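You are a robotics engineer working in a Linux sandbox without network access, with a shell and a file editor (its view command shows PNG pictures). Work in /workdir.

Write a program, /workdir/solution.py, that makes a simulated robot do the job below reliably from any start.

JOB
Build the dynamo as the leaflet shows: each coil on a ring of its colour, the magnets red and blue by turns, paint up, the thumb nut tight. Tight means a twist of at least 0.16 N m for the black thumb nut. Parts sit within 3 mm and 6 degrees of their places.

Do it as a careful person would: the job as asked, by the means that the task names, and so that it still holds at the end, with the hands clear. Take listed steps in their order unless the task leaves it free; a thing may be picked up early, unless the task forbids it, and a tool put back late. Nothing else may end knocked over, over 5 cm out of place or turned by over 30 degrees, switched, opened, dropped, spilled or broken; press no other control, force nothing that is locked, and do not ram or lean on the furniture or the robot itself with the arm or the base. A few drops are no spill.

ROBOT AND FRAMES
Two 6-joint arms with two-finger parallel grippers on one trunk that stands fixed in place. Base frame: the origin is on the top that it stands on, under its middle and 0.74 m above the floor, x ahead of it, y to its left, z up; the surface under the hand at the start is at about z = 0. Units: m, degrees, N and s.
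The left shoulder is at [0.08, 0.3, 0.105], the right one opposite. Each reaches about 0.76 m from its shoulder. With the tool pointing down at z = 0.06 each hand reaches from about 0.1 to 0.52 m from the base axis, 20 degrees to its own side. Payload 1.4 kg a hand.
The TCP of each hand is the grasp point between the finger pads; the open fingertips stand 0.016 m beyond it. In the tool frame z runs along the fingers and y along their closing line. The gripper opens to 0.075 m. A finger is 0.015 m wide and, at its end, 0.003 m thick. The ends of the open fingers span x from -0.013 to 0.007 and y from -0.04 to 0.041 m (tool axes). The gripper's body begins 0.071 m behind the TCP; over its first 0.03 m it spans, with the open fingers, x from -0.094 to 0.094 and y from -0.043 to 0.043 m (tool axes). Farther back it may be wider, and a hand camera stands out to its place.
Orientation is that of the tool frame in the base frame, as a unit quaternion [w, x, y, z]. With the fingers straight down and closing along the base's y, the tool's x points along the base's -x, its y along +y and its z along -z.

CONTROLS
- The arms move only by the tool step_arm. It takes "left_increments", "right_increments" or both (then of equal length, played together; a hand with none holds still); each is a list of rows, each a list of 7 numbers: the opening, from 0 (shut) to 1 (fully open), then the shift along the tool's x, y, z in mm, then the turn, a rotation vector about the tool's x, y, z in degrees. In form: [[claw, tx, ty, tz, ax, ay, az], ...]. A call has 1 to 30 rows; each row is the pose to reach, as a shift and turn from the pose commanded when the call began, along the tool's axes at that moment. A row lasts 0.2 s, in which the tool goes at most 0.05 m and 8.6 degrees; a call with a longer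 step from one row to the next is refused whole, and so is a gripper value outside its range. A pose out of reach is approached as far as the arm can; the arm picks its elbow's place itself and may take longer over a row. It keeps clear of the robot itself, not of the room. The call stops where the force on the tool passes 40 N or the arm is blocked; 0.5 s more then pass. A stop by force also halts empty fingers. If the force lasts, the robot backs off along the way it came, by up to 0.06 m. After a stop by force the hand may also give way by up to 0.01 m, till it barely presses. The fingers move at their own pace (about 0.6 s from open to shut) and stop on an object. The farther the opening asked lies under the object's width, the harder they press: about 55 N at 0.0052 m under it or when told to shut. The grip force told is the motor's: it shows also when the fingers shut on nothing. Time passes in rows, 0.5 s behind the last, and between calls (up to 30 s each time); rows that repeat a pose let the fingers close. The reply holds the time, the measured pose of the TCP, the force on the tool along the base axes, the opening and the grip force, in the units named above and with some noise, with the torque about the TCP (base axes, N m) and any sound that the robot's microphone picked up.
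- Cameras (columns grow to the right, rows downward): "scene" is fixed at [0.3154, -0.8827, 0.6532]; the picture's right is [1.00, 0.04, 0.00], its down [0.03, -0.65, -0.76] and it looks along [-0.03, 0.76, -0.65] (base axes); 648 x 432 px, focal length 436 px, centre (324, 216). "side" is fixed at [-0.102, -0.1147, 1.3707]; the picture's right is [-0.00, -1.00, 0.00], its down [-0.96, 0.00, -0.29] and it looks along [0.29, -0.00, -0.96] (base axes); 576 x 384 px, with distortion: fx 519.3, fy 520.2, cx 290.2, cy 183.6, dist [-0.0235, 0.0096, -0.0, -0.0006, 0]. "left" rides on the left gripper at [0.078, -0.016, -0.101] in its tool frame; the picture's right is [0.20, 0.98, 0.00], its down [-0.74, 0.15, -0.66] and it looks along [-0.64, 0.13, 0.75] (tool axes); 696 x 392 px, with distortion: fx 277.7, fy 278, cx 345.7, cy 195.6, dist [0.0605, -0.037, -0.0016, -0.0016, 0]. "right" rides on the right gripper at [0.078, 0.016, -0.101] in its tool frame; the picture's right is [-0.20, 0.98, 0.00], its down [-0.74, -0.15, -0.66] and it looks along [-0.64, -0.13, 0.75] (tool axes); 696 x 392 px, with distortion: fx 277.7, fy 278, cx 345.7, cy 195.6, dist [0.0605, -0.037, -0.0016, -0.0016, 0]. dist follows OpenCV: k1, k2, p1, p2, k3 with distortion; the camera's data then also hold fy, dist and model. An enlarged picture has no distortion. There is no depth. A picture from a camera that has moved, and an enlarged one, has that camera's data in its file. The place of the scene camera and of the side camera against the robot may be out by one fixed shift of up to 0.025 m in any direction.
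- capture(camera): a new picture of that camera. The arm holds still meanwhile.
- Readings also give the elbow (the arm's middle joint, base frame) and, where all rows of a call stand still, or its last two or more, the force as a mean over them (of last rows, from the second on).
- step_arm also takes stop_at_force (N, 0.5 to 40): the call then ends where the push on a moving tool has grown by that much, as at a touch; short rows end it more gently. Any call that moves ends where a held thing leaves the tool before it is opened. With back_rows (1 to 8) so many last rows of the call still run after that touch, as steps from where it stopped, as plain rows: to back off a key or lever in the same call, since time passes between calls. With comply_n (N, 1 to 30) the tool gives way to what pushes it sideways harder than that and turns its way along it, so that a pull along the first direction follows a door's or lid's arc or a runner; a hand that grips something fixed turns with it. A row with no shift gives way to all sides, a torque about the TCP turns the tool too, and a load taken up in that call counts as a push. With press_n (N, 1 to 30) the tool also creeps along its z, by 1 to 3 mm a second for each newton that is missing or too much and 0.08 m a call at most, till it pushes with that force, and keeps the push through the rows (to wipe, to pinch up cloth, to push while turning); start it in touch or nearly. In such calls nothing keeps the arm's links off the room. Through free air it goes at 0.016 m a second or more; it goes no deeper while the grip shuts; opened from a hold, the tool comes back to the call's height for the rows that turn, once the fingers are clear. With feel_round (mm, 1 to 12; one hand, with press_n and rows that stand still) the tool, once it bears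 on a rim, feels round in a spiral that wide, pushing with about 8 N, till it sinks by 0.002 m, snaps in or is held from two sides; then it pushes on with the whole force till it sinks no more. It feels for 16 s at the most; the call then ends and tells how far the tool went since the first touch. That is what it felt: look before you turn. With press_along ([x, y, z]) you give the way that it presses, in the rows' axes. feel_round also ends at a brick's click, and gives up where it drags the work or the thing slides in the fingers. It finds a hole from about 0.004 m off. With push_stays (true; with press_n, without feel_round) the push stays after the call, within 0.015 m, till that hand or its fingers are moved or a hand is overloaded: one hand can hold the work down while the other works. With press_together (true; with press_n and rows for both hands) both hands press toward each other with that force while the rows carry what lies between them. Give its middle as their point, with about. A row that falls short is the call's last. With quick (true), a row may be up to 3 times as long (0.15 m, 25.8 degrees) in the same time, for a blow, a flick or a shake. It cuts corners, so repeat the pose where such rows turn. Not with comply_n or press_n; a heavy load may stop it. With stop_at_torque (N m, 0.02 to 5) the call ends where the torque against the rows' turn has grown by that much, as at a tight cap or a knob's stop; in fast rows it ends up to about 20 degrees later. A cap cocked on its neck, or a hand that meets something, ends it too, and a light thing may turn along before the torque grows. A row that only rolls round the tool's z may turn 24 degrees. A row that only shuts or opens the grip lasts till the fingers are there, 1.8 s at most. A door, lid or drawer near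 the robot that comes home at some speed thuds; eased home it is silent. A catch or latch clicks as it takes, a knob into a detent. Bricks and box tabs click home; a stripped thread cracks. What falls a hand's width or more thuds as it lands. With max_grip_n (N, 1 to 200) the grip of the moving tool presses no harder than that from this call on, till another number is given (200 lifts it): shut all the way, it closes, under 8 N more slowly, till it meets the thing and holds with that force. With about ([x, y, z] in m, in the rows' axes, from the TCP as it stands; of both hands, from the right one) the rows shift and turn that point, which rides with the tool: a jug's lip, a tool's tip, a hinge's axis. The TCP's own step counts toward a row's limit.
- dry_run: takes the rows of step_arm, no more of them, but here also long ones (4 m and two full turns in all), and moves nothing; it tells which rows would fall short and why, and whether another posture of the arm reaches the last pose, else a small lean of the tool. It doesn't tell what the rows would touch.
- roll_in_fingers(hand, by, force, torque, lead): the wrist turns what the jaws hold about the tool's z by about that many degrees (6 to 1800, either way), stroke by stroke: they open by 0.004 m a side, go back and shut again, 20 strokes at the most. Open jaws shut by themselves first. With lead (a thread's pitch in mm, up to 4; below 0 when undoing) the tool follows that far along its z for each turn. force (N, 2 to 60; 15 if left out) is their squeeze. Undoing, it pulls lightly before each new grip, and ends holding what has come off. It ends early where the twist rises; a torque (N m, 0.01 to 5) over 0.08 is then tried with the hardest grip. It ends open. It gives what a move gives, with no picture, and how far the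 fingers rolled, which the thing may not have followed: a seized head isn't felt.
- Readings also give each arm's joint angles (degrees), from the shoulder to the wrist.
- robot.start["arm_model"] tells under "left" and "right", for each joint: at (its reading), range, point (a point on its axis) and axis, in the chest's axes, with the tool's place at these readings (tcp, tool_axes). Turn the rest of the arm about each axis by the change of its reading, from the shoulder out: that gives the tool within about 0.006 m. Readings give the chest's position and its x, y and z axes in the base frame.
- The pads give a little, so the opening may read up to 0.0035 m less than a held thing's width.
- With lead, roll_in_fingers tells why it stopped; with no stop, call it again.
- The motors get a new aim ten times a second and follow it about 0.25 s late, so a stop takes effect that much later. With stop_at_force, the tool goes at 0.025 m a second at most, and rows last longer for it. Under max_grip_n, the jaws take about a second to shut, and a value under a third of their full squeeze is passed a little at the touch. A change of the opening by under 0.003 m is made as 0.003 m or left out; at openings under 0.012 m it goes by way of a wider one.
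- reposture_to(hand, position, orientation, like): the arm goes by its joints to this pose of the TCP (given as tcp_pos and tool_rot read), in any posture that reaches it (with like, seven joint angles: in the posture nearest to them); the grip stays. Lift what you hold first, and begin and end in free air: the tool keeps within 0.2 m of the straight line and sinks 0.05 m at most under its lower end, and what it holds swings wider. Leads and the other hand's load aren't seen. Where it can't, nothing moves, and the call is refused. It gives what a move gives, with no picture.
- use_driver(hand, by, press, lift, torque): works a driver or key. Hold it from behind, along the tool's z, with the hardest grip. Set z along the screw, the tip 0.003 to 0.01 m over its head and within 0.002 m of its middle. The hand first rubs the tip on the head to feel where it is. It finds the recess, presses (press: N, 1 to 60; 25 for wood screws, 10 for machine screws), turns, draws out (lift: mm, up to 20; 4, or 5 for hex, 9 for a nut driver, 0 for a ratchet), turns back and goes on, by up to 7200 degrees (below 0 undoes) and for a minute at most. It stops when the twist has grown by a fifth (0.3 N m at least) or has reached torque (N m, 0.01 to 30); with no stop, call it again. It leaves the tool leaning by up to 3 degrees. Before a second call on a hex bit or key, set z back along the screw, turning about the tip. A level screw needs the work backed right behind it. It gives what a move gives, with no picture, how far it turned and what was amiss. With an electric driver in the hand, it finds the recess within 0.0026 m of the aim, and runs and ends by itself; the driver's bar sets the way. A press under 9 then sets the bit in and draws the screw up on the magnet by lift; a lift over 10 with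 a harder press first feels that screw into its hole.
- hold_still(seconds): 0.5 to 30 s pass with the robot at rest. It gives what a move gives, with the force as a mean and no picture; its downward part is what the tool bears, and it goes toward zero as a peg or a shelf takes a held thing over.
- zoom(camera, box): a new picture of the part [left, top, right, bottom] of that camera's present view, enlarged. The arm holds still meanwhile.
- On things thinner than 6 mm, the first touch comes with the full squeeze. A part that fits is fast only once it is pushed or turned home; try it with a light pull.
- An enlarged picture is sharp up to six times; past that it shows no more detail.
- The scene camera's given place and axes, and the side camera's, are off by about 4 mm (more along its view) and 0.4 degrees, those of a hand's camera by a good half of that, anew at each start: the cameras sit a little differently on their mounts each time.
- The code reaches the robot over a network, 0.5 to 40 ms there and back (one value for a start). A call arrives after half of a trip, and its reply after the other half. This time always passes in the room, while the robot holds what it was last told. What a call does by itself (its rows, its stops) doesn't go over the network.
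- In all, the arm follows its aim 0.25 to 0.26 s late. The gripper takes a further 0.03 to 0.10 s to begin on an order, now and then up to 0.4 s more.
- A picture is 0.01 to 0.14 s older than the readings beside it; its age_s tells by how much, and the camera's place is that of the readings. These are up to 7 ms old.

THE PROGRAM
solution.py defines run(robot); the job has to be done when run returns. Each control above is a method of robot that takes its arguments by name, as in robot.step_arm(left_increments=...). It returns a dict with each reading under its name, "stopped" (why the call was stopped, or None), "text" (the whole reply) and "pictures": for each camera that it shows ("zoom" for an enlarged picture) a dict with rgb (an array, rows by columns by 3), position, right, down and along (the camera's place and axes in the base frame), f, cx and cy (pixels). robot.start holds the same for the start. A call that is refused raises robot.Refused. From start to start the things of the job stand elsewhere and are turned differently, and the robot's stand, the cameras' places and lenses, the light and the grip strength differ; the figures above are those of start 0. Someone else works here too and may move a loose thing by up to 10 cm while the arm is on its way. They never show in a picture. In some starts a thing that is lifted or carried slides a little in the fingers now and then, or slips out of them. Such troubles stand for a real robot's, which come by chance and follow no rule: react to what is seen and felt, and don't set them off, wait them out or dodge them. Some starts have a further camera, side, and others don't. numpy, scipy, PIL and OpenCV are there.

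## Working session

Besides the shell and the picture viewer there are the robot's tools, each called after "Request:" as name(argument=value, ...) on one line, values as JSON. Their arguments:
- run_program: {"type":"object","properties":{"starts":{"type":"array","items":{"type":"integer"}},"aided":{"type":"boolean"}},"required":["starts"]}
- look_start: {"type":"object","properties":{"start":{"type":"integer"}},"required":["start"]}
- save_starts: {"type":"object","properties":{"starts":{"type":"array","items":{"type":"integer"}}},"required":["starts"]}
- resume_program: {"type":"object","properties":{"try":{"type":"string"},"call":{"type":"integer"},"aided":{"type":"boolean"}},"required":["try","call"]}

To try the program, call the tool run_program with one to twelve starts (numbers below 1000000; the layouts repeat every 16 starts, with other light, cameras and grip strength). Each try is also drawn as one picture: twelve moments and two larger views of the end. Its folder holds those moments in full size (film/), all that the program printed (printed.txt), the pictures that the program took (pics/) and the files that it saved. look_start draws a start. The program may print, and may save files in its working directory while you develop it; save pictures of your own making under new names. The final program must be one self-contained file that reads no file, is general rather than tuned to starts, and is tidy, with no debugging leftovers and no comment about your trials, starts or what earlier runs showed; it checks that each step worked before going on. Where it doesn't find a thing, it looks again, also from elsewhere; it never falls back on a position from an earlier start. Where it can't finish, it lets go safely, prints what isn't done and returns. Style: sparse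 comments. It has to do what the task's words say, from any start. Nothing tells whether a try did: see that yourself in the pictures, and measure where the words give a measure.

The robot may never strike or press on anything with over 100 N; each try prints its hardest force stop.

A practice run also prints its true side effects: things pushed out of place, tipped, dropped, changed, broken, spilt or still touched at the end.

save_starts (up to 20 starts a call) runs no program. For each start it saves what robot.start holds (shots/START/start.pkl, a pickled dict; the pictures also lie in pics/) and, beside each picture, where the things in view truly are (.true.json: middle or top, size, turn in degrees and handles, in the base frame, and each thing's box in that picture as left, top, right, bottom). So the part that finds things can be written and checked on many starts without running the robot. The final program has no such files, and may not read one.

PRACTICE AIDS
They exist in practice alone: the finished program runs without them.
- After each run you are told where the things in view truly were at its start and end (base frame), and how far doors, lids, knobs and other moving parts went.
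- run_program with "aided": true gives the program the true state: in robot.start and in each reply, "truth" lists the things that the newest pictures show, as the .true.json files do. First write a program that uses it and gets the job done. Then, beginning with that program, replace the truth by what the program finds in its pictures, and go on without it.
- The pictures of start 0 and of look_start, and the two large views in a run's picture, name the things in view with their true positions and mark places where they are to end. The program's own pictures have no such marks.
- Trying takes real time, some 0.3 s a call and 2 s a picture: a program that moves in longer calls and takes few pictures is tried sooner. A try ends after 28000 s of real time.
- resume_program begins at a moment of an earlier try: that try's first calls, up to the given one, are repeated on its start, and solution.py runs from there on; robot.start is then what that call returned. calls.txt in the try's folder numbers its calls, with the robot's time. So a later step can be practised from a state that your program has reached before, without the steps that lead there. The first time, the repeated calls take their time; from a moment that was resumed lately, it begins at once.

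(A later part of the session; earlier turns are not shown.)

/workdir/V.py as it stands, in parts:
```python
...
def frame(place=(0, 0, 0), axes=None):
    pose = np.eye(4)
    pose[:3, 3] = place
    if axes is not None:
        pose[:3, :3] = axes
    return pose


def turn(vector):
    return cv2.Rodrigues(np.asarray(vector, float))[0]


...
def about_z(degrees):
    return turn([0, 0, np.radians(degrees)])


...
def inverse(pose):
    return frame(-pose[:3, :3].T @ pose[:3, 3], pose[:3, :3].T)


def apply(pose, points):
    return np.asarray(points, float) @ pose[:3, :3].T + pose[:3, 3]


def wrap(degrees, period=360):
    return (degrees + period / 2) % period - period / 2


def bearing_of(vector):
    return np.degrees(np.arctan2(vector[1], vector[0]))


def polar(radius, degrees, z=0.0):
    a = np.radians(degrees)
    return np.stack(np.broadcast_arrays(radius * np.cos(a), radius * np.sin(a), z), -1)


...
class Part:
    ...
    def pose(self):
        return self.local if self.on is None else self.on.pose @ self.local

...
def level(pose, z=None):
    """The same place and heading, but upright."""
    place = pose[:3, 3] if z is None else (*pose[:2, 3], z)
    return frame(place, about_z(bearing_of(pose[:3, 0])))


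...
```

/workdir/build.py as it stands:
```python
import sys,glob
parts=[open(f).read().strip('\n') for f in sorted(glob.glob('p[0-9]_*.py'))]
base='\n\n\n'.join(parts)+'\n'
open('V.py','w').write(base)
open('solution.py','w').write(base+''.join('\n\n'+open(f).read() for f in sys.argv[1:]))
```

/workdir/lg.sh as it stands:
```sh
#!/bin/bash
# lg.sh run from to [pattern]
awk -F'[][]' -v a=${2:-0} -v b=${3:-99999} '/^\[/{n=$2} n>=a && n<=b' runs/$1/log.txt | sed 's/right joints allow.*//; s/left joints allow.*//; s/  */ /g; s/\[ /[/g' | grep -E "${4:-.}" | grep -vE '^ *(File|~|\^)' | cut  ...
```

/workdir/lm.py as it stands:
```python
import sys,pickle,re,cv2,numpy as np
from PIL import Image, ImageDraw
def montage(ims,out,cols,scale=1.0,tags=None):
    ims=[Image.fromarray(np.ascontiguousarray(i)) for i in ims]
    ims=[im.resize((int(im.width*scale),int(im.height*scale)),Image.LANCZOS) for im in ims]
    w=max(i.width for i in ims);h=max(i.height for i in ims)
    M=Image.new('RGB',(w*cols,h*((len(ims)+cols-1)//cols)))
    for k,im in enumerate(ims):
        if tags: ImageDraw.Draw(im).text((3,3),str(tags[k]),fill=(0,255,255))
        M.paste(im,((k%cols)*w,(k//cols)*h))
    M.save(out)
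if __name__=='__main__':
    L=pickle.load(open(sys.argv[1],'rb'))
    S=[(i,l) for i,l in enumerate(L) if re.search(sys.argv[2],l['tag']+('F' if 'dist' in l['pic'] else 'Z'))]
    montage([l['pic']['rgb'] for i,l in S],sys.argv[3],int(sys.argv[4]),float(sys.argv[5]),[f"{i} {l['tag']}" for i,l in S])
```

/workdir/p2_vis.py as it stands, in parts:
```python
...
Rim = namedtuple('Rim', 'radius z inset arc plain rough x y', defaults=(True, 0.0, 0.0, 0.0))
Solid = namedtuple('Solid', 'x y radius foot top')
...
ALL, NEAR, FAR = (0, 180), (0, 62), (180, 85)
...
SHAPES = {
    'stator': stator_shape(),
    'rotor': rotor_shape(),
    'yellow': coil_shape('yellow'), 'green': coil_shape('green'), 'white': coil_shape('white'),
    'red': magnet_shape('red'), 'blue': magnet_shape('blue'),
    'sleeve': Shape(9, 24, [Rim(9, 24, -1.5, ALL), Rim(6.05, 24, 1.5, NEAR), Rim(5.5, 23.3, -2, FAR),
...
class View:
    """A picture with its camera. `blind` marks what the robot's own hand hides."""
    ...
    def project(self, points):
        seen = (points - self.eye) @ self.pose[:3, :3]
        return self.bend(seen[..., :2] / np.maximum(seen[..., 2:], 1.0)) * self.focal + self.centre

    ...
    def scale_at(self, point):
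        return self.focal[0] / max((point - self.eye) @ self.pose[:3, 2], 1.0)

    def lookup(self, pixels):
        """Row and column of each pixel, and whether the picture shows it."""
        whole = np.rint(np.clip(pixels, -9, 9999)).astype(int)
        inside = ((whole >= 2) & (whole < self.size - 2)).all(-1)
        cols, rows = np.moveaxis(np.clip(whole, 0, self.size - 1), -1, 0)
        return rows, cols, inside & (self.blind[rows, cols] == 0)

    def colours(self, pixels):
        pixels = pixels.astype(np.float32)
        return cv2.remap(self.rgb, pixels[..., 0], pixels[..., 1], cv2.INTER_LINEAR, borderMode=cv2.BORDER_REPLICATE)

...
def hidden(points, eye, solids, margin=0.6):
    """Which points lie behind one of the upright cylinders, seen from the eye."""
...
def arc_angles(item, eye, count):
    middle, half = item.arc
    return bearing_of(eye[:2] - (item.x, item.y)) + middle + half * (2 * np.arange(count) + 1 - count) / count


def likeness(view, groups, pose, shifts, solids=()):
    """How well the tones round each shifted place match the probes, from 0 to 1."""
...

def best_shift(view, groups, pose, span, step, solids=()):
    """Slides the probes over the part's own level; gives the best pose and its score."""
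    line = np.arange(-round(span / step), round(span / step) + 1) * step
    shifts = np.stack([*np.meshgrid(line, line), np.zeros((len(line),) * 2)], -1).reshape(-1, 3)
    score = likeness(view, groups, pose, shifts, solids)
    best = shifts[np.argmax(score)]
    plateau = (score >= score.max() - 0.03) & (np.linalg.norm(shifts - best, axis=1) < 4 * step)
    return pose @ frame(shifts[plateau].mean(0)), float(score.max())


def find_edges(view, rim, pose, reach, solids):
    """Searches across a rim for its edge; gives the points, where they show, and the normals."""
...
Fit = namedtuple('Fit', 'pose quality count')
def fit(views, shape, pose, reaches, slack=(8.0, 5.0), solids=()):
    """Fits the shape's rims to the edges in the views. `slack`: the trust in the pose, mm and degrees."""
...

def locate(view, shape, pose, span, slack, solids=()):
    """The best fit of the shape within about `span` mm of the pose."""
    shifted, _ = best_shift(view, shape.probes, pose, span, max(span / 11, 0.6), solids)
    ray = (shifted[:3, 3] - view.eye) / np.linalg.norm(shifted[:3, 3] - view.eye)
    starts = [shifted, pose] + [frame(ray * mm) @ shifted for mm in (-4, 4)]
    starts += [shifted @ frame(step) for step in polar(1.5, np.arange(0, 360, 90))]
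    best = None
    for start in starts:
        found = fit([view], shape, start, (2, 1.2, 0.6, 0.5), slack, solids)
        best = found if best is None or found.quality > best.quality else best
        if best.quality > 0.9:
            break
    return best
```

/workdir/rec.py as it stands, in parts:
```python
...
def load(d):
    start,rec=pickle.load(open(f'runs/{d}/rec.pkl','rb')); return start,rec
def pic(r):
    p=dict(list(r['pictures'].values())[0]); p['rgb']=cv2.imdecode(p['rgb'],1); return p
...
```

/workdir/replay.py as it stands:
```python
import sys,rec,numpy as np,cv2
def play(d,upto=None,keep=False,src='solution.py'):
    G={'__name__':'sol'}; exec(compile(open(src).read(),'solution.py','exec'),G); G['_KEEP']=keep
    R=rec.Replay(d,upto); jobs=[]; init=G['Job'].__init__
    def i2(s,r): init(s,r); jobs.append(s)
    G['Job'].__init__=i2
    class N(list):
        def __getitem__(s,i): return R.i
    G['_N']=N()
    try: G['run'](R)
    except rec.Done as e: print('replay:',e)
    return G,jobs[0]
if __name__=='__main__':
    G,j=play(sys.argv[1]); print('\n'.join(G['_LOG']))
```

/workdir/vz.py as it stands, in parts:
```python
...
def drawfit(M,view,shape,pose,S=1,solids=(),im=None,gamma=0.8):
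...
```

```bash
cd /workdir && for r in 6 10; do W=170 ./lg.sh 008_start$r 25 999 '<< (clo|sea)|look_in|!! [cls]|left the|feel|push_in|stop_at' | head -40; echo; done
```

```text
[30] << close_look left sleeve@[464.2 2.8 0. ] = False fit([462.35 4.3 -6.33] tilt [-1.26 0.91] yaw -0.0 q 0.41 n 179)
[35] << close_look left sleeve@[464.2 4.4 -0.1] = True fit([464.37 4.21 -0.56] tilt [0.46 -0.7 ] yaw -0.0 q 0.93 n 183)
[40] << look_in_hand left = None fit([457.27 3.46 -1.79] tilt [-0.26 0.59] yaw 0.0 q 0.41 n 133) local [-1.13 -0.05 24.76] [-0.85 0.09]
[42] << look_in_hand left = None fit([295.79 -6.34 82.64] tilt [0.27 -0.1 ] yaw -15.6 q 0.37 n 126) local [-1.21 -0.03 24.86] [-0.8 -0.01]
[53] >> push_in left sleeve@[299.5 -10.1 78.6] [300.12 -10.28 11.89] tilt [-0.08 -0.07] yaw 0.8 0.00
[54] step l 16 [0. -1.54 -2. 69.65 -0.15 -0.04 -0. ] {'stop_at_force': 14} -> [304.1 -22.8 42.2] F [-1.6 -1. 6.1] w 16.9 t 67.0 
[58] << seated left sleeve@[300.3 -10.6 12. ] seat(stator,[0. 0. 12.]) = True fit([286.54 -19.28 5.54] tilt [-0.38 0.11] yaw -15.6 q 0.42 n 111)
[61] << close_look left bearing@[274.2 345. -0. ] = False fit([269.05 343.37 -3.58] tilt [0.36 0.06] yaw -0.0 q 0.42 n 190)
[68] << close_look left bearing@[269.4 345.1 0. ] = False fit([268.86 342.61 -2.83] tilt [-0.72 0.28] yaw -0.0 q 0.40 n 187)
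[75] << close_look left bearing@[270.8 344.2 -0.5] = True fit([269.9 343.97 -0.94] tilt [0.86 0.81] yaw 0.0 q 1.00 n 188)
[79] << look_in_hand left = None fit([270.37 343.7 0.28] tilt [0.91 1.08] yaw -0.0 q 0.99 n 185) local [0.76 0.19 17.61] [-0.79 -1.01]
[81] << look_in_hand left = None fit([301.24 -9.86 78.74] tilt [-0.62 0.28] yaw -64.5 q 0.99 n 186) local [0.69 0.15 21.54] [-0.68 -0.27]
[88] >> push_in left bearing@[300. -9.9 78. ] [299.82 -9.96 36.02] tilt [-0.08 0.04] yaw 1.0 0.00
[89] step l 11 [0. 2.49 -1.28 44.88 0.24 0.01 -0. ] {'stop_at_force': 14} -> [302.6 -21.3 59.1] F [-1.5 0.7 0.5] w 28.1 t 101.1 
[93] << seated left bearing@[299.7 -10. 36. ] seat(stator,[0. 0. 36.]) = True fit([299.81 -10.31 34.95] tilt [0.22 0.1 ] yaw -64.3 q 1.00 n 152)
[96] << close_look right rotor@[417.9 -243.2 -0. ] = False fit([413.59 -240.58 -1.24] tilt [-0.79 -0.35] yaw 36.6 q 0.47 n 570)
[101] << close_look right rotor@[412.7 -241.3 0. ] = False fit([414.24 -240.1 -1.6 ] tilt [-0.92 -0.16] yaw 47.4 q 0.45 n 546)
[106] << close_look right rotor@[412.7 -241.5 0. ] = False fit([414.27 -241.07 -1.09] tilt [-0.84 0.24] yaw 41.6 q 0.52 n 560)

[33] << close_look left sleeve@[250.7 351.8 0. ] = False fit([252.36 355.56 -14.16] tilt [0.18 -1.57] yaw -0.0 q 0.48 n 174)
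[40] << close_look left sleeve@[251.5 355. -1. ] = True fit([247.5 353.69 -3.09] tilt [0.73 1.05] yaw 0.0 q 1.00 n 182)
[45] << look_in_hand left = None fit([251.44 354.82 -0.33] tilt [-0.61 0.84] yaw -0.2 q 0.93 n 165) local [0.59 -0.19 23.86] [-0.86 0.29]
[47] << look_in_hand left = None fit([293.47 -8.6 81.63] tilt [-0.57 -0.33] yaw -69.1 q 0.97 n 165) local [0.56 -0.18 23.91] [-0.78 0.26]
[52] >> push_in left sleeve@[294.5 -8.7 78.7] [294.64 -8.87 11.97] tilt [0.05 -0.15] yaw 0.1 0.00
[53] step l 16 [0. 2.8 0.5 69.66 0.1 -0.31 0. ] {'stop_at_force': 14} -> [299.2 -15.2 38.4] F [2.4 -4.8 9.5] w 17.0 t 63.1 
[57] << seated left sleeve@[294.6 -8.9 12. ] seat(stator,[0. 0. 12.]) = True fit([293.93 -8.26 13.15] tilt [0.05 0.01] yaw -69.2 q 0.97 n 147)
[59] << close_look left bearing@[258.8 208.5 -0.8] = True fit([257.52 209.07 -1.62] tilt [0.42 0.32] yaw 0.0 q 1.00 n 186)
[64] << look_in_hand left = None fit([259.04 207.69 -0.9 ] tilt [0.28 0.63] yaw -0.1 q 1.00 n 185) local [0.16 0.13 17.76] [-0.77 -0.35]
[66] << look_in_hand left = None fit([294.27 -9.92 81.5 ] tilt [-0.14 -0.18] yaw -27.5 q 1.00 n 185) local [0.14 0.13 17.67] [-0.65 -0.39]
[78] >> push_in left bearing@[294.1 -8. 77. ] [294.99 -9.5 35.77] tilt [-0.05 0.01] yaw 0.1 0.00
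[79] step l 11 [0. 0.25 0.73 44.16 0.08 -0.25 0. ] {'stop_at_force': 14} -> [298.1 -13.5 91.1] F [1.2 -1.7 1.8] w 28.3 t 87.3 stopped in row 6 (left hand): the force on t
[80] step l 2 [0. 0. 0. 0. 0. 0. 0.] {'press_n': 8, 'feel_round': 4, 'press_along': [0.02, 0.01, 1.0]} -> [297.2 -14.9 86.4] F [-1.6 1.3 4.3] w 28.3 t 104.4 the left tool
[81] step l 9 [0. 2.46 0.73 32.96 0. -0. 0. ] {'stop_at_force': 14} -> [297. -16.3 87. ] F [-3.7 4. -1.1] w 28.3 t 105.7 stopped in row 4 (left hand): the force on the to
[85] << seated left bearing@[295. -9.5 36. ] seat(stator,[0. 0. 36.]) = True fit([295.02 -10.56 34.96] tilt [0.11 0.05] yaw -27.8 q 1.00 n 152)
[88] << close_look right rotor@[388.8 -221.1 0. ] = False fit([384.54 -221.71 -1.38] tilt [-0.77 -0.34] yaw 12.3 q 0.56 n 560)
[93] << close_look right rotor@[386. -222.3 -1. ] = True fit([385.97 -222.34 -1.78] tilt [-0.77 0.42] yaw 48.3 q 0.67 n 550)
[97] << look_in_hand right = None fit([388.24 -225.1 -1.49] tilt [0.05 0.88] yaw 47.9 q 0.46 n 547) local [-0.33 -0.16 26.8 ] [-0.35 0.8 ]
[99] << look_in_hand right = None fit([297.8 -7.5 79.73] tilt [-0.2 0.49] yaw 85.7 q 0.46 n 540) local [-0.35 -0.14 26.83] [-0.42 0.73]
[102] >> push_in right rotor@[294.5 -9.7 77.6] [295.04 -9.47 36. ] tilt [0. 0.] yaw 0.0 0.00
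[103] step r 11 [0. 1.81 -0.8 44.53 -0.05 -0.02 -0. ] {'stop_at_force': 14} -> [298.1 -0.9 64.7] F [2.5 4. 4.7] w 41.1 t 133.9 
[108] !! sight Trouble the rotor is not where it was fit([296.27 -10.07 34.16] tilt [-1.24 -1.33] yaw 86.7 q 0.40 n 623)
```

```bash
cd /workdir && cat > mkset.py <<'E'
# collects (picture, prior, solids) cases of close looks from runs into sets/<run>.pkl
import replay,sys,pickle,numpy as np,os
os.makedirs('sets',exist_ok=True)
for run in sys.argv[1:]:
    G,j=replay.play(run,keep=True,src=f'runs/{run}/solution.py'); names={id(s):k for k,s in G['SHAPES'].items()}
    groups={}
    for f in G['_FITS']:
        if id(f[2]) in names and f[1].lens is None or (id(f[2]) in names and names[id(f[2])]=='rotor' and f[0]>30): groups.setdefault((f[0],id(f[1]),names[id(f[2])]),[]).append(f)
    out=[]
    for (n,_,kind),F in groups.items():
        _,view,shape,r,p0,solids,blind=max(F,key=lambda f:f[3].quality)
        out.append(dict(tag=f'{run}:{n}',kind=kind,rgb=view.rgb.astype(np.uint8),pose=view.pose,focal=view.focal,centre=view.centre,lens=view.lens,wood=view.wood,blind=blind,fit=r.pose,q=r.quality,solids=[tuple(s) for s in solids]))
    pickle.dump(out,open(f'sets/{run}.pkl','wb')); print(run,len(out))
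E
python3 mkset.py 008_start0 008_start3 & python3 mkset.py 008_start6 008_start10 007_start7; wait; python3 rec.py v/a.png 2 1 008_start6:96 008_start10:88,97,108 008_start3:94 008_start0:253
```

```text
CRASH ValueError('min() iterable argument is empty')
008_start0 69
CRASH Trouble('the rotor is not where it was')
008_start3 24
CRASH AttributeError("'NoneType' object has no attribute 'outline'")
008_start6 34
CRASH Trouble('the rotor is not where it was')
008_start10 30
Traceback (most recent call last):
  File "solution.py", line 1247, in run
    arm = [a for a in self.arms if not a.parked][0]
         ~~~~~~~~~~~~~~~~~~~~~~~~~~~~~~~~~~~~~~~^^^
  File "solution.py", line 1218, in run
    for peg, vote in zip(PEGS, votes):
    ^^^^^^^^^^^^^^
  File "solution.py", line 1207, in build
    if kind == 'nut':
        ^^^^^^^^^^^^^
  File "solution.py", line 1270, in g
    try: r = f(**kw)
         ^^^^^^^^^^^
  File "solution.py", line 1193, in mount
    found = locate(view, part.shape, pose, 8, (4, 2), self.solids_round(part, pose))
             ^^^^^^^^^^^^^^^^^^^^^^^^^^^^^^^^^^^
  File "solution.py", line 1270, in g
    try: r = f(**kw)
         ^^^^^^^^^^^
  File "solution.py", line 1155, in line_up
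    if down is not None and self.best_grasp(builder, spot, part, 0, 20)[1] is not None:
    ^^^^^^^^^^^^^^^^^^^^^^^^^^^^^^^^^^^^^^^^^^^^^^^^^^^^^^^^^^^^^^^^^^^
  File "solution.py", line 906, in travel
    self.ring_colours = []
    ^^^^^^^^^^^^^^^^^^^^
  File "solution.py", line 935, in move
    stances[:, 3] = first[3] + (last - first)[3] * (shares ** timing if timing >= 1 else 1 - (1 - shares) ** 3)
    ^^^^^^^^^^^^^^^^^^^^^^^^^^^^^^^^^^^^^^^^^^^^^^^^^^^^^^^^^^^^^^^
sol.Trouble: the left arm was stopped: stopped in row 6 (left hand): the held thing left the tool; the commanded pose is now the measured one

007_start7 43
```

View /workdir/v/a.png

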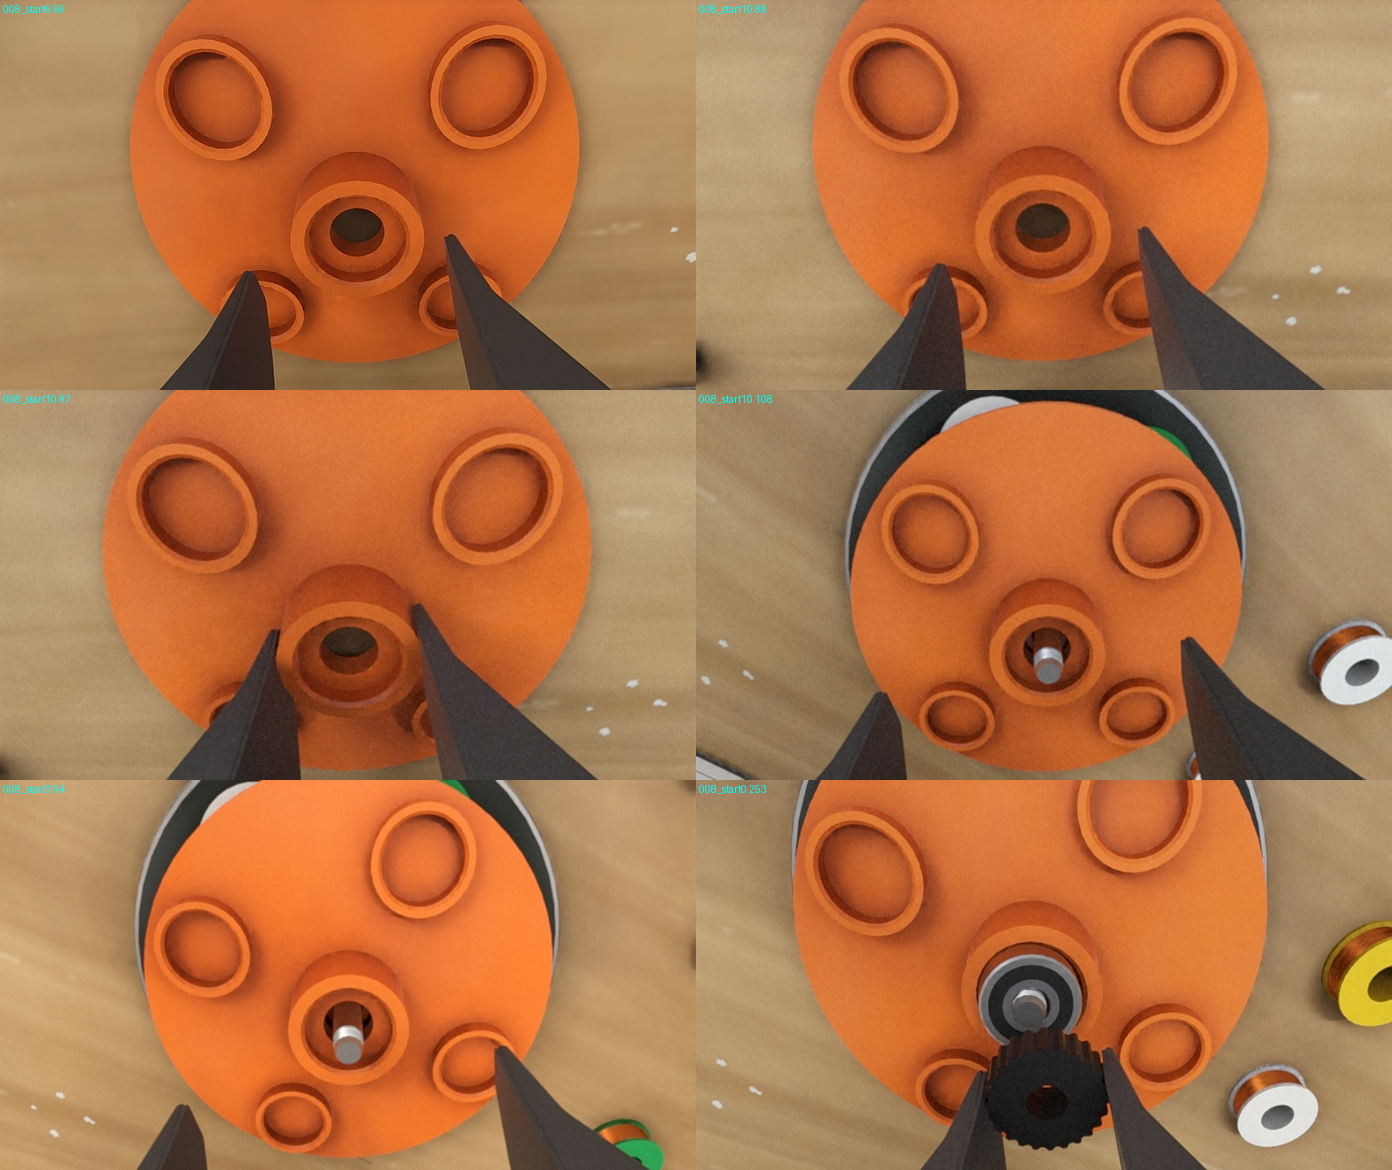

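```bash
cd /workdir && python3 - <<'E'
s=open('p2_vis.py').read()
s=s[:s.index("def locate(view")]
s=s.replace('''def best_shift(view, groups, pose, span, step, solids=()):
    """Slides the probes over the part's own level; gives the best pose and its score."""
    line = np.arange(-round(span / step), round(span / step) + 1) * step
    shifts = np.stack([*np.meshgrid(line, line), np.zeros((len(line),) * 2)], -1).reshape(-1, 3)
    score''','''def outline_match(view, rims, pose, shifts, width, solids=()):
    """How much of the rims has an edge within `width` mm at each shifted place, from 0 to 1."""
    eye = apply(inverse(pose), view.eye)
    sides = []
    for rim in rims:
        angles = arc_angles(rim, eye, 16)
        points = np.array([polar(rim.radius + side * (width + rim.rough), angles, rim.z) for side in (-1, 1)])
        points += (rim.x, rim.y, 0)
        sides.append(points[:, ~hidden(points.mean(0), eye, solids)])
    pixels = [view.project(apply(pose, points[None] + shifts[:, None])) for points in np.concatenate(sides, 1)]
    if not pixels[0].size:
        return np.zeros(len(shifts))
    shown = view.lookup(pixels[0])[2] & view.lookup(pixels[1])[2]
    contrast = np.linalg.norm(view.colours(pixels[0]) - view.colours(pixels[1]), axis=-1)
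    return (shown * contrast ** 2 / (contrast ** 2 + 200)).sum(1) / np.maximum(shown.sum(1), shown.shape[1] / 2)


def grid(span, step):
    line = np.arange(-round(span / step), round(span / step) + 1) * step
    return np.stack([*np.meshgrid(line, line), np.zeros((len(line),) * 2)], -1).reshape(-1, 3)


def best_shift(view, groups, pose, span, step, solids=()):
    """Slides the probes over the part's own level; gives the best pose and its score."""
    shifts = grid(span, step)
    score''')
s+='''def locate(view, shape, pose, span, slack, solids=()):
    """The best fit of the shape within about `span` mm of the pose."""
    solids = list(solids)
    shifts = grid(span, 1.0)
    tone = likeness(view, shape.probes, pose, shifts, solids)
    scores = []
    for depth in (0.0, -0.03, 0.03):
        start = frame((pose[:3, 3] - view.eye) * depth) @ pose
        match = outline_match(view, shape.rims, start, shifts * (1 + depth), 0.8, solids)
        scores += [(score, start, shift * (1 + depth), shift)
                   for score, shift in zip(match ** 2 * (0.3 + tone), shifts)]
    best, tried = Fit(pose, 0.0, 0), []
    for _, start, step, shift in sorted(scores, key=lambda score: -score[0]):
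        if all(np.linalg.norm(shift - other) > 1.5 for other in tried):
            tried.append(shift)
            found = fit([view], shape, start @ frame(step), (1.5, 1.0, 0.6, 0.5), slack, solids)
            best = found if found.quality > best.quality else best
            if best.quality > 0.88 or len(tried) > 5:
                break
    return best
'''
open('p2_vis.py','w').write(s)
E
python3 build.py; cat > sets.py <<'E'
import pickle,glob,numpy as np,V,cv2
def cases(kinds=None,pat='*'):
    for f in sorted(glob.glob(f'sets/{pat}.pkl')):
        for c in pickle.load(open(f,'rb')):
            if kinds and c['kind'] not in kinds: continue
            v=V.View(dict(rgb=c['rgb'],right=[1,0,0],down=[0,1,0],along=[0,0,1],position=[0,0,0],f=1,cx=0,cy=0),c['wood'])
            v.pose,v.focal,v.centre,v.lens,v.blind=c['pose'],c['focal'],c['centre'],c['lens'],c['blind']
            c['view']=v; c['solids']=[V.Solid(*s) for s in c['solids']]; yield c
E
cat > t2.py <<'E'
from V import *; import sets,sys,time,collections
rng=np.random.default_rng(0); np.set_printoptions(precision=2,suppress=True)
res=collections.defaultdict(list)
for c in sets.cases(sys.argv[1].split(',')):
    sh=SHAPES[c['kind']]; v=c['view']; ref=locate(v,sh,level(c['fit']),16,(4,1),c['solids']); out=[]; t=time.time()
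    for k in range(3):
        p=frame(ref.pose[:3,3]+rng.uniform(-1,1,3)*(10,10,5),turn(rng.normal(0,.015,3))@ref.pose[:3,:3])
        r=locate(v,sh,p,16,(4,1),c['solids']); out.append((np.linalg.norm(r.pose[:3,3]-ref.pose[:3,3]),r.quality))
    out=np.array(out); res[c['kind']].append(ref.quality)
    if ref.quality<.85 or out[:,0].max()>.6: print(c['tag'],c['kind'],f"old {c['q']:.2f} new {ref.quality:.2f}",ref.pose[:3,3],out.T.ravel(),f'{(time.time()-t)/3:.2f}s')
for k,v in res.items(): print(k,len(v),np.percentile(v,[0,25,50]))
E
python3 t2.py red,blue,nut,sleeve > /tmp/a.txt & python3 t2.py bearing,yellow,green,white; wait; cat /tmp/a.txt
```

```text
008_start0:55 bearing old 0.99 new 0.37 [ 297.59 -107.91   83.37] [1.04 8.61 8.56 0.38 0.99 0.99] 0.07s
008_start0:105 bearing old 0.99 new 0.99 [387.9  141.71  -1.23] [11.13  0.04  0.06  0.31  0.99  0.99] 0.10s
008_start0:120 bearing old 1.00 new 1.00 [ 305.4  -110.33   81.21] [0.02 0.02 5.16 1.   1.   0.39] 0.08s
008_start10:64 bearing old 1.00 new 0.44 [247.99 210.75   5.18] [ 6.5  12.88 12.83  0.35  1.    1.  ] 0.07s
008_start6:79 bearing old 0.99 new 0.41 [260.14 339.33   6.05] [ 5.18  5.51 12.39  0.43  0.44  0.97] 0.09s
green 8 [0.94 0.95 0.98]
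white 6 [0.99 1.   1.  ]
yellow 4 [0.9  0.98 1.  ]
bearing 28 [0.37 1.   1.  ]
008_start6:40 sleeve old 0.83 new 0.83 [463.99   3.4    0.56] [0.01 0.01 0.04 0.84 0.85 0.84] 0.14s
008_start6:42 sleeve old 0.76 new 0.76 [301.31 -10.25  83.45] [0.03 0.01 0.03 0.78 0.77 0.77] 0.13s
sleeve 18 [0.76 0.93 0.97]
red 8 [0.92 0.95 0.98]
blue 6 [1. 1. 1.]
nut 3 [0.94 0.95 0.96]
```

```bash
cd /workdir && cat > t3.py <<'E'
from V import *; import sets,vz,V
from lm import montage
np.set_printoptions(precision=2,suppress=True); ims=[]
for c in sets.cases(['bearing','sleeve']):
    if c['tag'] in ('008_start0:55','008_start10:64','008_start6:79','008_start6:42'):
        sh=SHAPES[c['kind']]; v=c['view']; p=c['fit']; S=grid(16,1.)
        m=outline_match(v,sh.rims,p,S,.8); t=likeness(v,sh.probes,p,S); i=np.argmax(m); z=len(S)//2
        print(c['tag'],m[z],t[z],'best',S[i],m[i],t[i],t.max(),S[t.argmax()])
        ims.append(vz.drawfit(V,v,sh,p))
montage(ims,'v/a.png',2,.7)
E
python3 t3.py
```

```text
008_start0:55 0.8830037434895833 0.0 best [0. 0. 0.] 0.8830037434895833 0.0 0.46753246753246747 [ 15. -12.   0.]
008_start10:64 0.837573009988536 0.0 best [0. 0. 0.] 0.837573009988536 0.0 0.46666666666666673 [ 14. -13.   0.]
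008_start6:42 0.6534971509660993 0.0 best [0. 0. 0.] 0.6534971509660993 0.0 0.42857142857142855 [-6.  4.  0.]
008_start6:79 0.7150306701660156 0.0 best [0. 0. 0.] 0.7150306701660156 0.0 0.46875 [ 12. -10.   0.]
```

View /workdir/v/a.png

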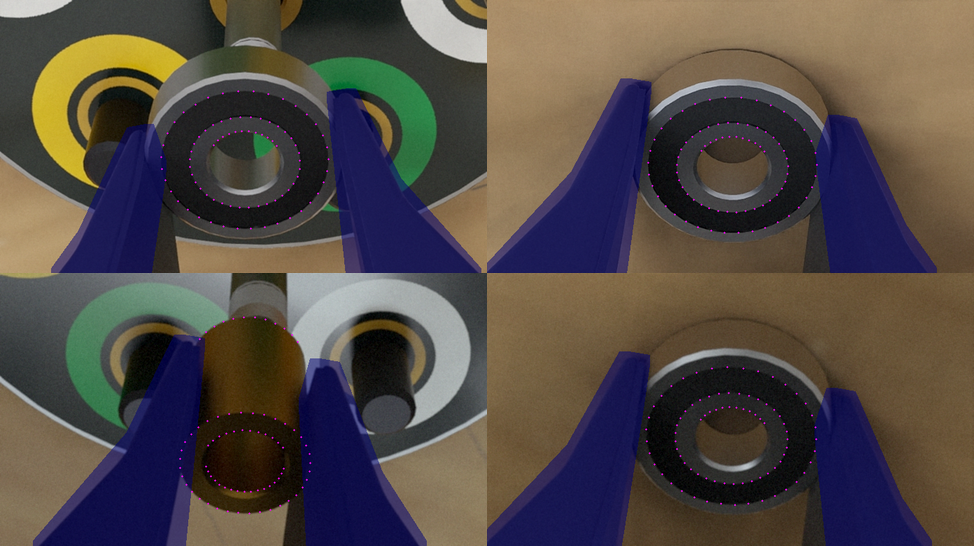

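```bash
cd /workdir && sed -i 's/match \*\* 2 \* (0.3 + tone)/match * (3 + tone)/' p2_vis.py && cat >> p2_vis.py <<'E'


def locate_rotor(view, pose, span, slack, solids=()):
    """The rotor's disc and hub give its place, then its pockets give its heading."""
    shape = SHAPES['rotor']
    round_rims = [rim for rim in shape.rims if rim.x == rim.y == 0]
    pose = best_shift(view, shape.probes, pose, span, 1.5)[0] if span > 8 else pose
    pose = locate(view, shape._replace(rims=round_rims), pose, 6, slack, solids).pose
    pocket = [Rim(16.25, 10, -1, ALL), Rim(13.1, 10, 1, ALL)]
    match = outline_match(view, pocket, pose, polar(55, np.arange(-45, 315)), 1.2).reshape(4, 90).sum(0)
    return fit([view], shape, pose @ frame(axes=about_z(match.argmax() - 45)), (2, 1.5, 1, 0.6, 0.5), slack, solids)
E
python3 build.py; python3 t2.py bearing,red,sleeve > /tmp/a.txt & cat > t3.py <<'E'
from V import *; import sets,vz,V,collections
from lm import montage
np.set_printoptions(precision=2,suppress=True,linewidth=200); ims=[];tags=[]; sh=SHAPES['rotor']; stat=collections.defaultdict(list)
for c in sets.cases(['rotor']):
    v=c['view']; r=locate_rotor(v,level(c['fit']),16,(4,1.5),c['solids']); sc=v.scale_at(r.pose[:3,3])
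    print(c['tag'],f"{c['q']:.2f} -> {r.quality:.2f} n{r.count} sc {sc:.1f}",r.pose[:3,3],f'{bearing_of(r.pose[:3,0]):.1f}',np.degrees(r.pose[:2,2]))
    if r.quality>.6:
      for i,rim in enumerate(sh.rims):
        P,px,n,cl=find_edges(v,rim,r.pose,.6,list(sh.solids)+c['solids'])
        if not len(P): continue
        m=((px-v.project(apply(r.pose,P)))*n).sum(1)/sc; a=wrap(np.degrees(np.arctan2(P[:,1]-rim.y,P[:,0]-rim.x))-bearing_of(apply(inverse(r.pose),v.eye)[:2]-(rim.x,rim.y)))
        stat[i if i<5 else 5+(i-5)%2]+=list(zip(abs(a),m,cl))
for i,s in stat.items():
    s=np.array(s); print(sh.rims[i])
    for lo in range(0,180,30):
        t=s[(s[:,0]>=lo)&(s[:,0]<lo+30)]
        if len(t): print('   ',lo,len(t),f'clear {t[:,2].mean():.2f}',np.percentile(t[t[:,2]>0,1],[10,50,90]))
E
python3 t3.py; wait; cat /tmp/a.txt
```

```text
008_start0:67 0.70 -> 0.69 n550 sc 2.8 [ 405.6  -329.34   -0.34] 41.7 [-0.07  0.82]
008_start0:72 0.63 -> 0.56 n544 sc 2.9 [ 405.06 -329.09   -0.31] 41.7 [0.07 0.77]
008_start0:74 0.62 -> 0.62 n545 sc 2.9 [ 305.   -110.65   82.27] 83.9 [-0.08 -0.45]
008_start0:81 0.76 -> 0.76 n613 sc 2.6 [ 303.95 -111.89   37.57] 84.4 [-0.03 -0.15]
008_start0:89 0.43 -> 0.59 n116 sc 1.3 [ 303.84 -138.51   -4.3 ] 87.8 [-4.35 -5.28]
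008_start0:96 0.65 -> 0.61 n132 sc 1.3 [ 302.75 -133.      4.23] 86.2 [-3.67 -2.88]
008_start0:121 0.75 -> 0.75 n546 sc 2.9 [ 304.98 -113.1    36.38] 84.1 [-0.01 -0.18]
008_start0:123 0.75 -> 0.76 n543 sc 2.9 [ 304.47 -112.23   36.75] 84.2 [-0.12 -0.19]
008_start0:125 0.73 -> 0.74 n548 sc 2.9 [ 304.68 -112.62   36.69] 84.2 [-0.1  -0.19]
008_start0:129 0.78 -> 0.78 n519 sc 2.9 [ 304.29 -112.86   36.62] 84.0 [ 0.1  -0.27]
008_start0:137 0.39 -> 0.34 n256 sc 1.0 [ 314.78 -103.47  -11.02] -14.3 [-0.6   0.13]
008_start0:142 0.43 -> 0.38 n260 sc 1.0 [ 314.65 -101.15  -17.18] -20.0 [-0.75 -1.46]
008_start0:152 0.43 -> 0.35 n274 sc 1.1 [ 296.55 -118.05    4.53] -26.2 [-0.18 -0.5 ]
008_start0:163 0.59 -> 0.70 n227 sc 1.4 [ 295.01 -114.87   24.29] 83.8 [1.83 0.54]
008_start0:174 0.55 -> 0.69 n208 sc 1.5 [ 295.39 -114.64   23.86] 83.6 [1.53 0.54]
008_start0:184 0.46 -> 0.41 n275 sc 1.1 [ 299.79 -108.47    9.64] -5.8 [ 1.77 -0.2 ]
008_start0:193 0.47 -> 0.39 n216 sc 1.0 [ 306.01 -112.53    8.05] -8.0 [-0.46  0.88]
008_start0:202 0.43 -> 0.42 n206 sc 1.0 [ 308.9  -108.17   -5.34] -9.8 [1.76 0.57]
008_start0:211 0.40 -> 0.37 n254 sc 1.0 [ 300.03 -110.68   -8.7 ] -21.6 [ 1.08 -0.34]
008_start0:222 0.38 -> 0.38 n269 sc 1.1 [ 301.67 -109.23    8.77] -4.1 [0.87 1.33]
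008_start0:233 0.40 -> 0.46 n271 sc 1.1 [ 300.46 -109.26   10.86] -3.8 [-0.81  0.62]
008_start0:243 0.45 -> 0.37 n267 sc 1.1 [ 300.34 -109.35   10.27] 85.4 [0.7  0.83]
008_start0:253 0.36 -> 0.81 n475 sc 3.0 [ 298.05 -119.72   33.06] 83.5 [ 0.26 -0.09]
008_start0:257 0.42 -> 0.40 n281 sc 1.1 [ 314.05 -114.35   -5.85] -8.5 [-1.28  0.74]
008_start10:88 0.56 -> 0.47 n554 sc 2.9 [ 384.84 -221.7    -1.3 ] 48.2 [-0.02  0.78]
008_start10:91 0.86 -> 0.86 n263 sc 1.2 [ 384.43 -223.09   -1.63] 48.3 [0.51 0.82]
008_start10:93 0.67 -> 0.71 n551 sc 2.8 [ 386.02 -222.27   -1.04] 48.2 [0.31 0.76]
008_start10:97 0.64 -> 0.47 n541 sc 3.0 [ 385.97 -222.96   -1.02] 47.5 [-0.05  0.25]
008_start10:99 0.64 -> 0.62 n536 sc 3.0 [295.86  -8.62  80.55] 85.5 [-0.19 -0.14]
008_start10:108 0.40 -> 0.74 n633 sc 2.5 [293.35  -9.73  37.42] 85.8 [0.09 0.24]
008_start3:79 0.69 -> 0.69 n544 sc 2.8 [ 402.78 -371.62   -0.17] 42.4 [0.02 0.66]
008_start3:84 0.61 -> 0.44 n550 sc 3.0 [ 402.26 -371.58    0.07] 42.3 [-0.    0.31]
008_start3:86 0.61 -> 0.54 n548 sc 3.0 [ 307.11 -103.98   82.58] 92.1 [-0.36 -0.26]
008_start3:94 0.37 -> 0.71 n615 sc 2.6 [ 307.54 -104.53   33.43] 92.2 [-0.22  0.11]
008_start6:33 0.57 -> 0.54 n96 sc 0.8 [ 461.95 -220.32    3.76] 86.2 [-1.88  0.22]
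008_start6:96 0.47 -> 0.53 n551 sc 2.8 [ 413.87 -240.73   -1.08] 45.0 [0.02 0.6 ]
008_start6:99 0.66 -> 0.82 n275 sc 1.2 [ 412.99 -241.38   -0.87] 44.8 [0.58 0.84]
008_start6:101 0.45 -> 0.51 n550 sc 2.8 [ 414.15 -240.15   -1.7 ] 44.9 [-0.37  0.86]
008_start6:104 0.64 -> 0.81 n292 sc 1.2 [ 413.21 -241.54   -1.14] 44.8 [0.43 0.8 ]
008_start6:106 0.52 -> 0.53 n549 sc 2.8 [ 414.17 -241.21   -1.29] 44.9 [-0.11  0.72]
008_start6:109 0.66 -> 0.86 n292 sc 1.2 [ 413.21 -242.36   -1.15] 44.7 [0.55 0.83]
Rim(radius=75, z=4, inset=-2, arc=(180, 85), plain=True, rough=0.0, x=0.0, y=0.0)
    90 432 clear 1.00 [-0.11 -0.02  0.11]
    120 306 clear 0.99 [-0.09 -0.01  0.14]
    150 428 clear 0.98 [-0.13 -0.03  0.06]
Rim(radius=75, z=0, inset=-3, arc=(0, 62), plain=True, rough=0.0, x=0.0, y=0.0)
    0 128 clear 0.99 [-0.18 -0.01  0.15]
    30 575 clear 0.47 [-0.58 -0.22  0.47]
    60 63 clear 0.44 [-0.68 -0.02  0.37]
Rim(radius=21, z=26, inset=-2.5, arc=(0, 100), plain=True, rough=0.0, x=0.0, y=0.0)
    0 253 clear 1.00 [-0.03  0.04  0.12]
    30 239 clear 1.00 [-0.03  0.04  0.11]
    60 218 clear 0.99 [-0.17 -0.    0.14]
    90 71 clear 0.97 [-0.07  0.02  0.1 ]
Rim(radius=15.6, z=26, inset=2.5, arc=(0, 180), plain=True, rough=0.0, x=0.0, y=0.0)
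    0 175 clear 0.59 [-0.28  0.23  0.86]
    30 187 clear 0.66 [-0.23  0.18  0.88]
    60 158 clear 0.97 [-0.38 -0.15  0.67]
    90 141 clear 0.75 [-0.6  -0.43  0.34]
    120 119 clear 0.37 [-0.69 -0.1   0.36]
    150 130 clear 0.42 [-0.79 -0.19  0.35]
Rim(radius=21, z=26, inset=-2.5, arc=(180, 85), plain=False, rough=0.0, x=0.0, y=0.0)
    90 176 clear 0.97 [-0.09 -0.    0.11]
    120 188 clear 0.96 [-0.13 -0.02  0.1 ]
    150 173 clear 0.97 [-0.16 -0.03  0.12]
Rim(radius=16.25, z=10, inset=-1.3, arc=(0, 100), plain=True, rough=0.0, x=np.float64(55.0), y=np.float64(0.0))
    0 599 clear 0.91 [0.15 0.45 0.58]
    30 649 clear 0.98 [0.08 0.35 0.51]
    60 653 clear 0.98 [-0.11  0.05  0.31]
    90 232 clear 0.98 [-0.21 -0.1   0.06]
Rim(radius=13.1, z=10, inset=1.3, arc=(0, 180), plain=True, rough=0.0, x=np.float64(55.0), y=np.float64(0.0))
    0 502 clear 0.90 [-0.11  0.07  0.6 ]
    30 523 clear 0.97 [-0.17  0.    0.36]
    60 546 clear 0.98 [-0.25 -0.1   0.3 ]
    90 540 clear 0.99 [-0.22 -0.13  0.08]
    120 532 clear 0.99 [-0.23 -0.11  0.07]
    150 506 clear 0.99 [-0.25 -0.11  0.01]
008_start6:40 sleeve old 0.83 new 0.83 [463.99   3.4    0.56] [0.02 0.02 0.01 0.84 0.86 0.85] 0.14s
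008_start6:42 sleeve old 0.76 new 0.76 [301.31 -10.25  83.45] [ 0.03 19.72  0.    0.78  0.43  0.77] 0.13s
sleeve 18 [0.76 0.93 0.97]
bearing 28 [0.99 1.   1.  ]
red 8 [0.92 0.95 0.98]
```

```bash
cd /workdir && cat > t3.py <<'E'
from V import *; import sets,vz,V,collections
from scipy.optimize import least_squares
np.set_printoptions(precision=2,suppress=True,linewidth=200)
names='disc_z hub_r hub_z mouth_r R out_r top_z in_r in_z'.split(); x=np.array([4,21,26,16.5,55,16.25,10,13.1,10.])
def shape(x):
    dz,hr,hz,mr,R,o,tz,i,iz=x
    rims=[Rim(75,dz,-2,ALL),Rim(hr,hz,-2.5,ALL),Rim(mr,hz,2.5,ALL)]
    for a,b,_ in polar(R,np.arange(4)*90.): rims+=[Rim(o,tz,-1.3,ALL,x=a,y=b),Rim(i,iz,1.3,ALL,x=a,y=b)]
    return SHAPES['rotor']._replace(rims=rims)
C=[]
for c in sets.cases(['rotor']):
    v=c['view']
    if v.scale_at(c['fit'][:3,3])>2.2: c['p']=locate_rotor(v,level(c['fit']),16,(4,1.5),c['solids']).pose; C.append(c)
C=C[::2]
for it in range(3):
    sh=shape(x); obs=[]
    for k,c in enumerate(C):
        v=c['view']; f=fit([v],sh,c['p'],(1,.6,.5),(4,1.5),c['solids']); c['p']=f.pose; c['q']=f.quality
        for i,rim in enumerate(sh.rims):
            P,px,n,cl=find_edges(v,rim,c['p'],.7,list(sh.solids)+c['solids'])
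            if cl.sum(): obs.append((k,i,np.degrees(np.arctan2(P[:,1]-rim.y,P[:,0]-rim.x))[cl],px[cl],n[cl]))
    def res(z,split=False):
        sh=shape(z[:9]); D=z[9:].reshape(-1,6); T=[frame(c['p'][:3,3]+d[:3],turn(d[3:]/100)@c['p'][:3,:3]) for c,d in zip(C,D)]
        out=[((px-C[k]['view'].project(apply(T[k],polar(sh.rims[i].radius,a,sh.rims[i].z)+(sh.rims[i].x,sh.rims[i].y,0))))*n).sum(1) for k,i,a,px,n in obs]
        return out if split else np.concatenate(out+[[(z[2]-26)*1,(z[0]-4)*30]])
    r=least_squares(res,np.append(x,np.zeros(6*len(C))),loss='cauchy',f_scale=.4,max_nfev=6); x=r.x[:9]
    print(dict(zip(names,x.round(2).tolist())),np.array([c['q'] for c in C]))
st=collections.defaultdict(list)
for (k,i,a,px,n),m in zip(obs,res(r.x,True)):
    rim=sh.rims[i]; b=abs(wrap(a-bearing_of(apply(inverse(C[k]['p']),C[k]['view'].eye)[:2]-(rim.x,rim.y)))); st[i if i<3 else 3+(i-3)%2]+=list(zip(b,m/2.8))
for i,s in st.items():
    s=np.array(s); print(i,*[f"{len(t)}{np.percentile(t[:,1],[10,50,90])}" for t in [s[(s[:,0]>=lo)&(s[:,0]<lo+30)] for lo in range(0,180,30)] if len(t)])
E
python3 t3.py; python3 - <<'E'
import sys; sys.path.insert(0,'/workdir')
import rec,cv2,numpy as np
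from lm import montage
ims=[]
for run,i,box in (('008_start0',81,(370,30,510,160)),('008_start0',81,(270,170,420,310)),('008_start6',96,(140,30,290,170))):
    im=rec.pic(rec.load(run)[1][i-1][2])['rgb'][box[1]:box[3],box[0]:box[2]]; ims.append(cv2.resize(im,None,fx=3.2,fy=3.2,interpolation=cv2.INTER_CUBIC))
montage(ims,'/workdir/v/a.png',3,1)
E
```

```text
{'disc_z': 3.96, 'hub_r': 21.0, 'hub_z': 25.96, 'mouth_r': 16.61, 'R': 55.03, 'out_r': 16.22, 'top_z': 10.88, 'in_r': 13.02, 'in_z': 9.73} [0.76 0.72 0.75 0.74 0.74 0.74 0.65 0.77 0.69 0.81 0.82]
{'disc_z': 2.72, 'hub_r': 20.96, 'hub_z': 24.96, 'mouth_r': 16.59, 'R': 54.97, 'out_r': 16.2, 'top_z': 9.83, 'in_r': 57.3, 'in_z': 63.96} [0.98 0.94 1.   0.99 0.98 0.98 0.92 0.99 0.96 0.99 0.99]
{'disc_z': 2.8, 'hub_r': 20.96, 'hub_z': 24.96, 'mouth_r': 16.59, 'R': 54.95, 'out_r': 16.2, 'top_z': 9.83, 'in_r': 57.29, 'in_z': 63.89} [0.46 0.57 0.56 0.56 0.31 0.4  0.64 0.44 0.58 0.38 0.39]
0 1[0.04 0.04 0.04] 142[-0.04  0.03  0.12] 176[-0.14 -0.03  0.05] 165[-0.15 -0.02  0.04] 55[-0.56  0.02  0.09] 120[-0.07  0.05  0.16]
4 130[-0.39 -0.    0.39] 171[-0.45 -0.    0.55] 107[-0.57  0.02  0.46] 23[-0.46  0.03  0.57] 18[-0.16  0.01  0.57] 33[-0.49 -0.03  0.42]
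```

View /workdir/v/a.png

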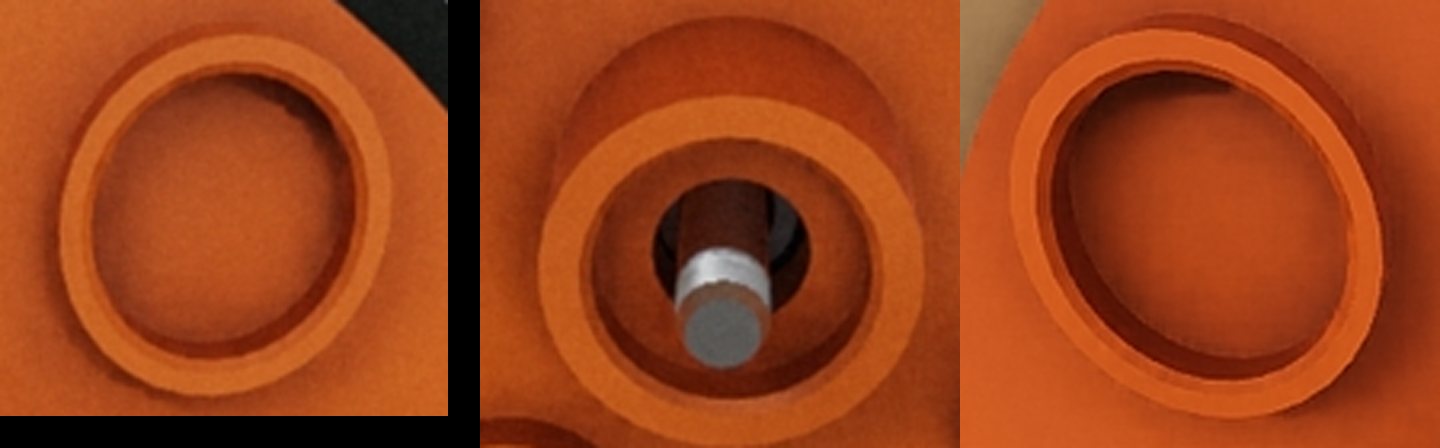

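```bash
cd /workdir && sed -i 's/x=np.array(\[4,21,26,16.5,55,16.25,10,13.1,10.\])/x=np.array([4,21,26,16.6,55,16.22,11,14,11.])/; s/for it in range(3)/for it in range(2)/; s/(z\[0\]-4)\*30\]/(z[0]-4)*300,(z[8]-z[6])*30]/' t3.py && python3 t3.py
```

```text
{'disc_z': 4.0, 'hub_r': 20.96, 'hub_z': 26.25, 'mouth_r': 16.59, 'R': 54.97, 'out_r': 16.2, 'top_z': 11.12, 'in_r': 14.01, 'in_z': 11.2} [0.97 0.92 0.98 0.97 0.98 0.96 0.92 0.96 0.93 0.98 0.98]
{'disc_z': 4.0, 'hub_r': 20.96, 'hub_z': 26.25, 'mouth_r': 16.59, 'R': 54.97, 'out_r': 16.2, 'top_z': 11.12, 'in_r': 14.01, 'in_z': 11.2} [0.97 0.92 0.98 0.97 0.98 0.96 0.91 0.97 0.93 0.98 0.98]
0 1[-0.01 -0.01 -0.01] 143[-0.08  0.    0.08] 176[-0.08  0.01  0.09] 166[-0.06 -0.01  0.05] 58[-0.04 -0.    0.07] 121[-0.07 -0.    0.1 ]
1 175[-0.09 -0.02  0.06] 163[-0.07 -0.    0.05] 128[-0.21 -0.01  0.12] 134[-0.05  0.03  0.11] 133[-0.21  0.    0.1 ] 122[-0.18  0.02  0.18]
2 141[-0.09 -0.02  0.03] 146[-0.06 -0.01  0.04] 140[-0.07 -0.    0.07] 120[-0.09  0.01  0.15] 109[-0.12  0.02  0.2 ] 102[-0.09  0.02  0.14]
3 409[-0.05  0.    0.05] 435[-0.07 -0.    0.06] 438[-0.09 -0.    0.07] 448[-0.07  0.    0.07] 442[-0.08  0.    0.08] 380[-0.08  0.    0.06]
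4 358[-0.13 -0.01  0.06] 386[-0.3  -0.    0.09] 359[-0.07  0.01  0.09] 379[-0.1 -0.   0.1] 380[-0.12 -0.01  0.1 ] 329[-0.1  -0.01  0.08]
```

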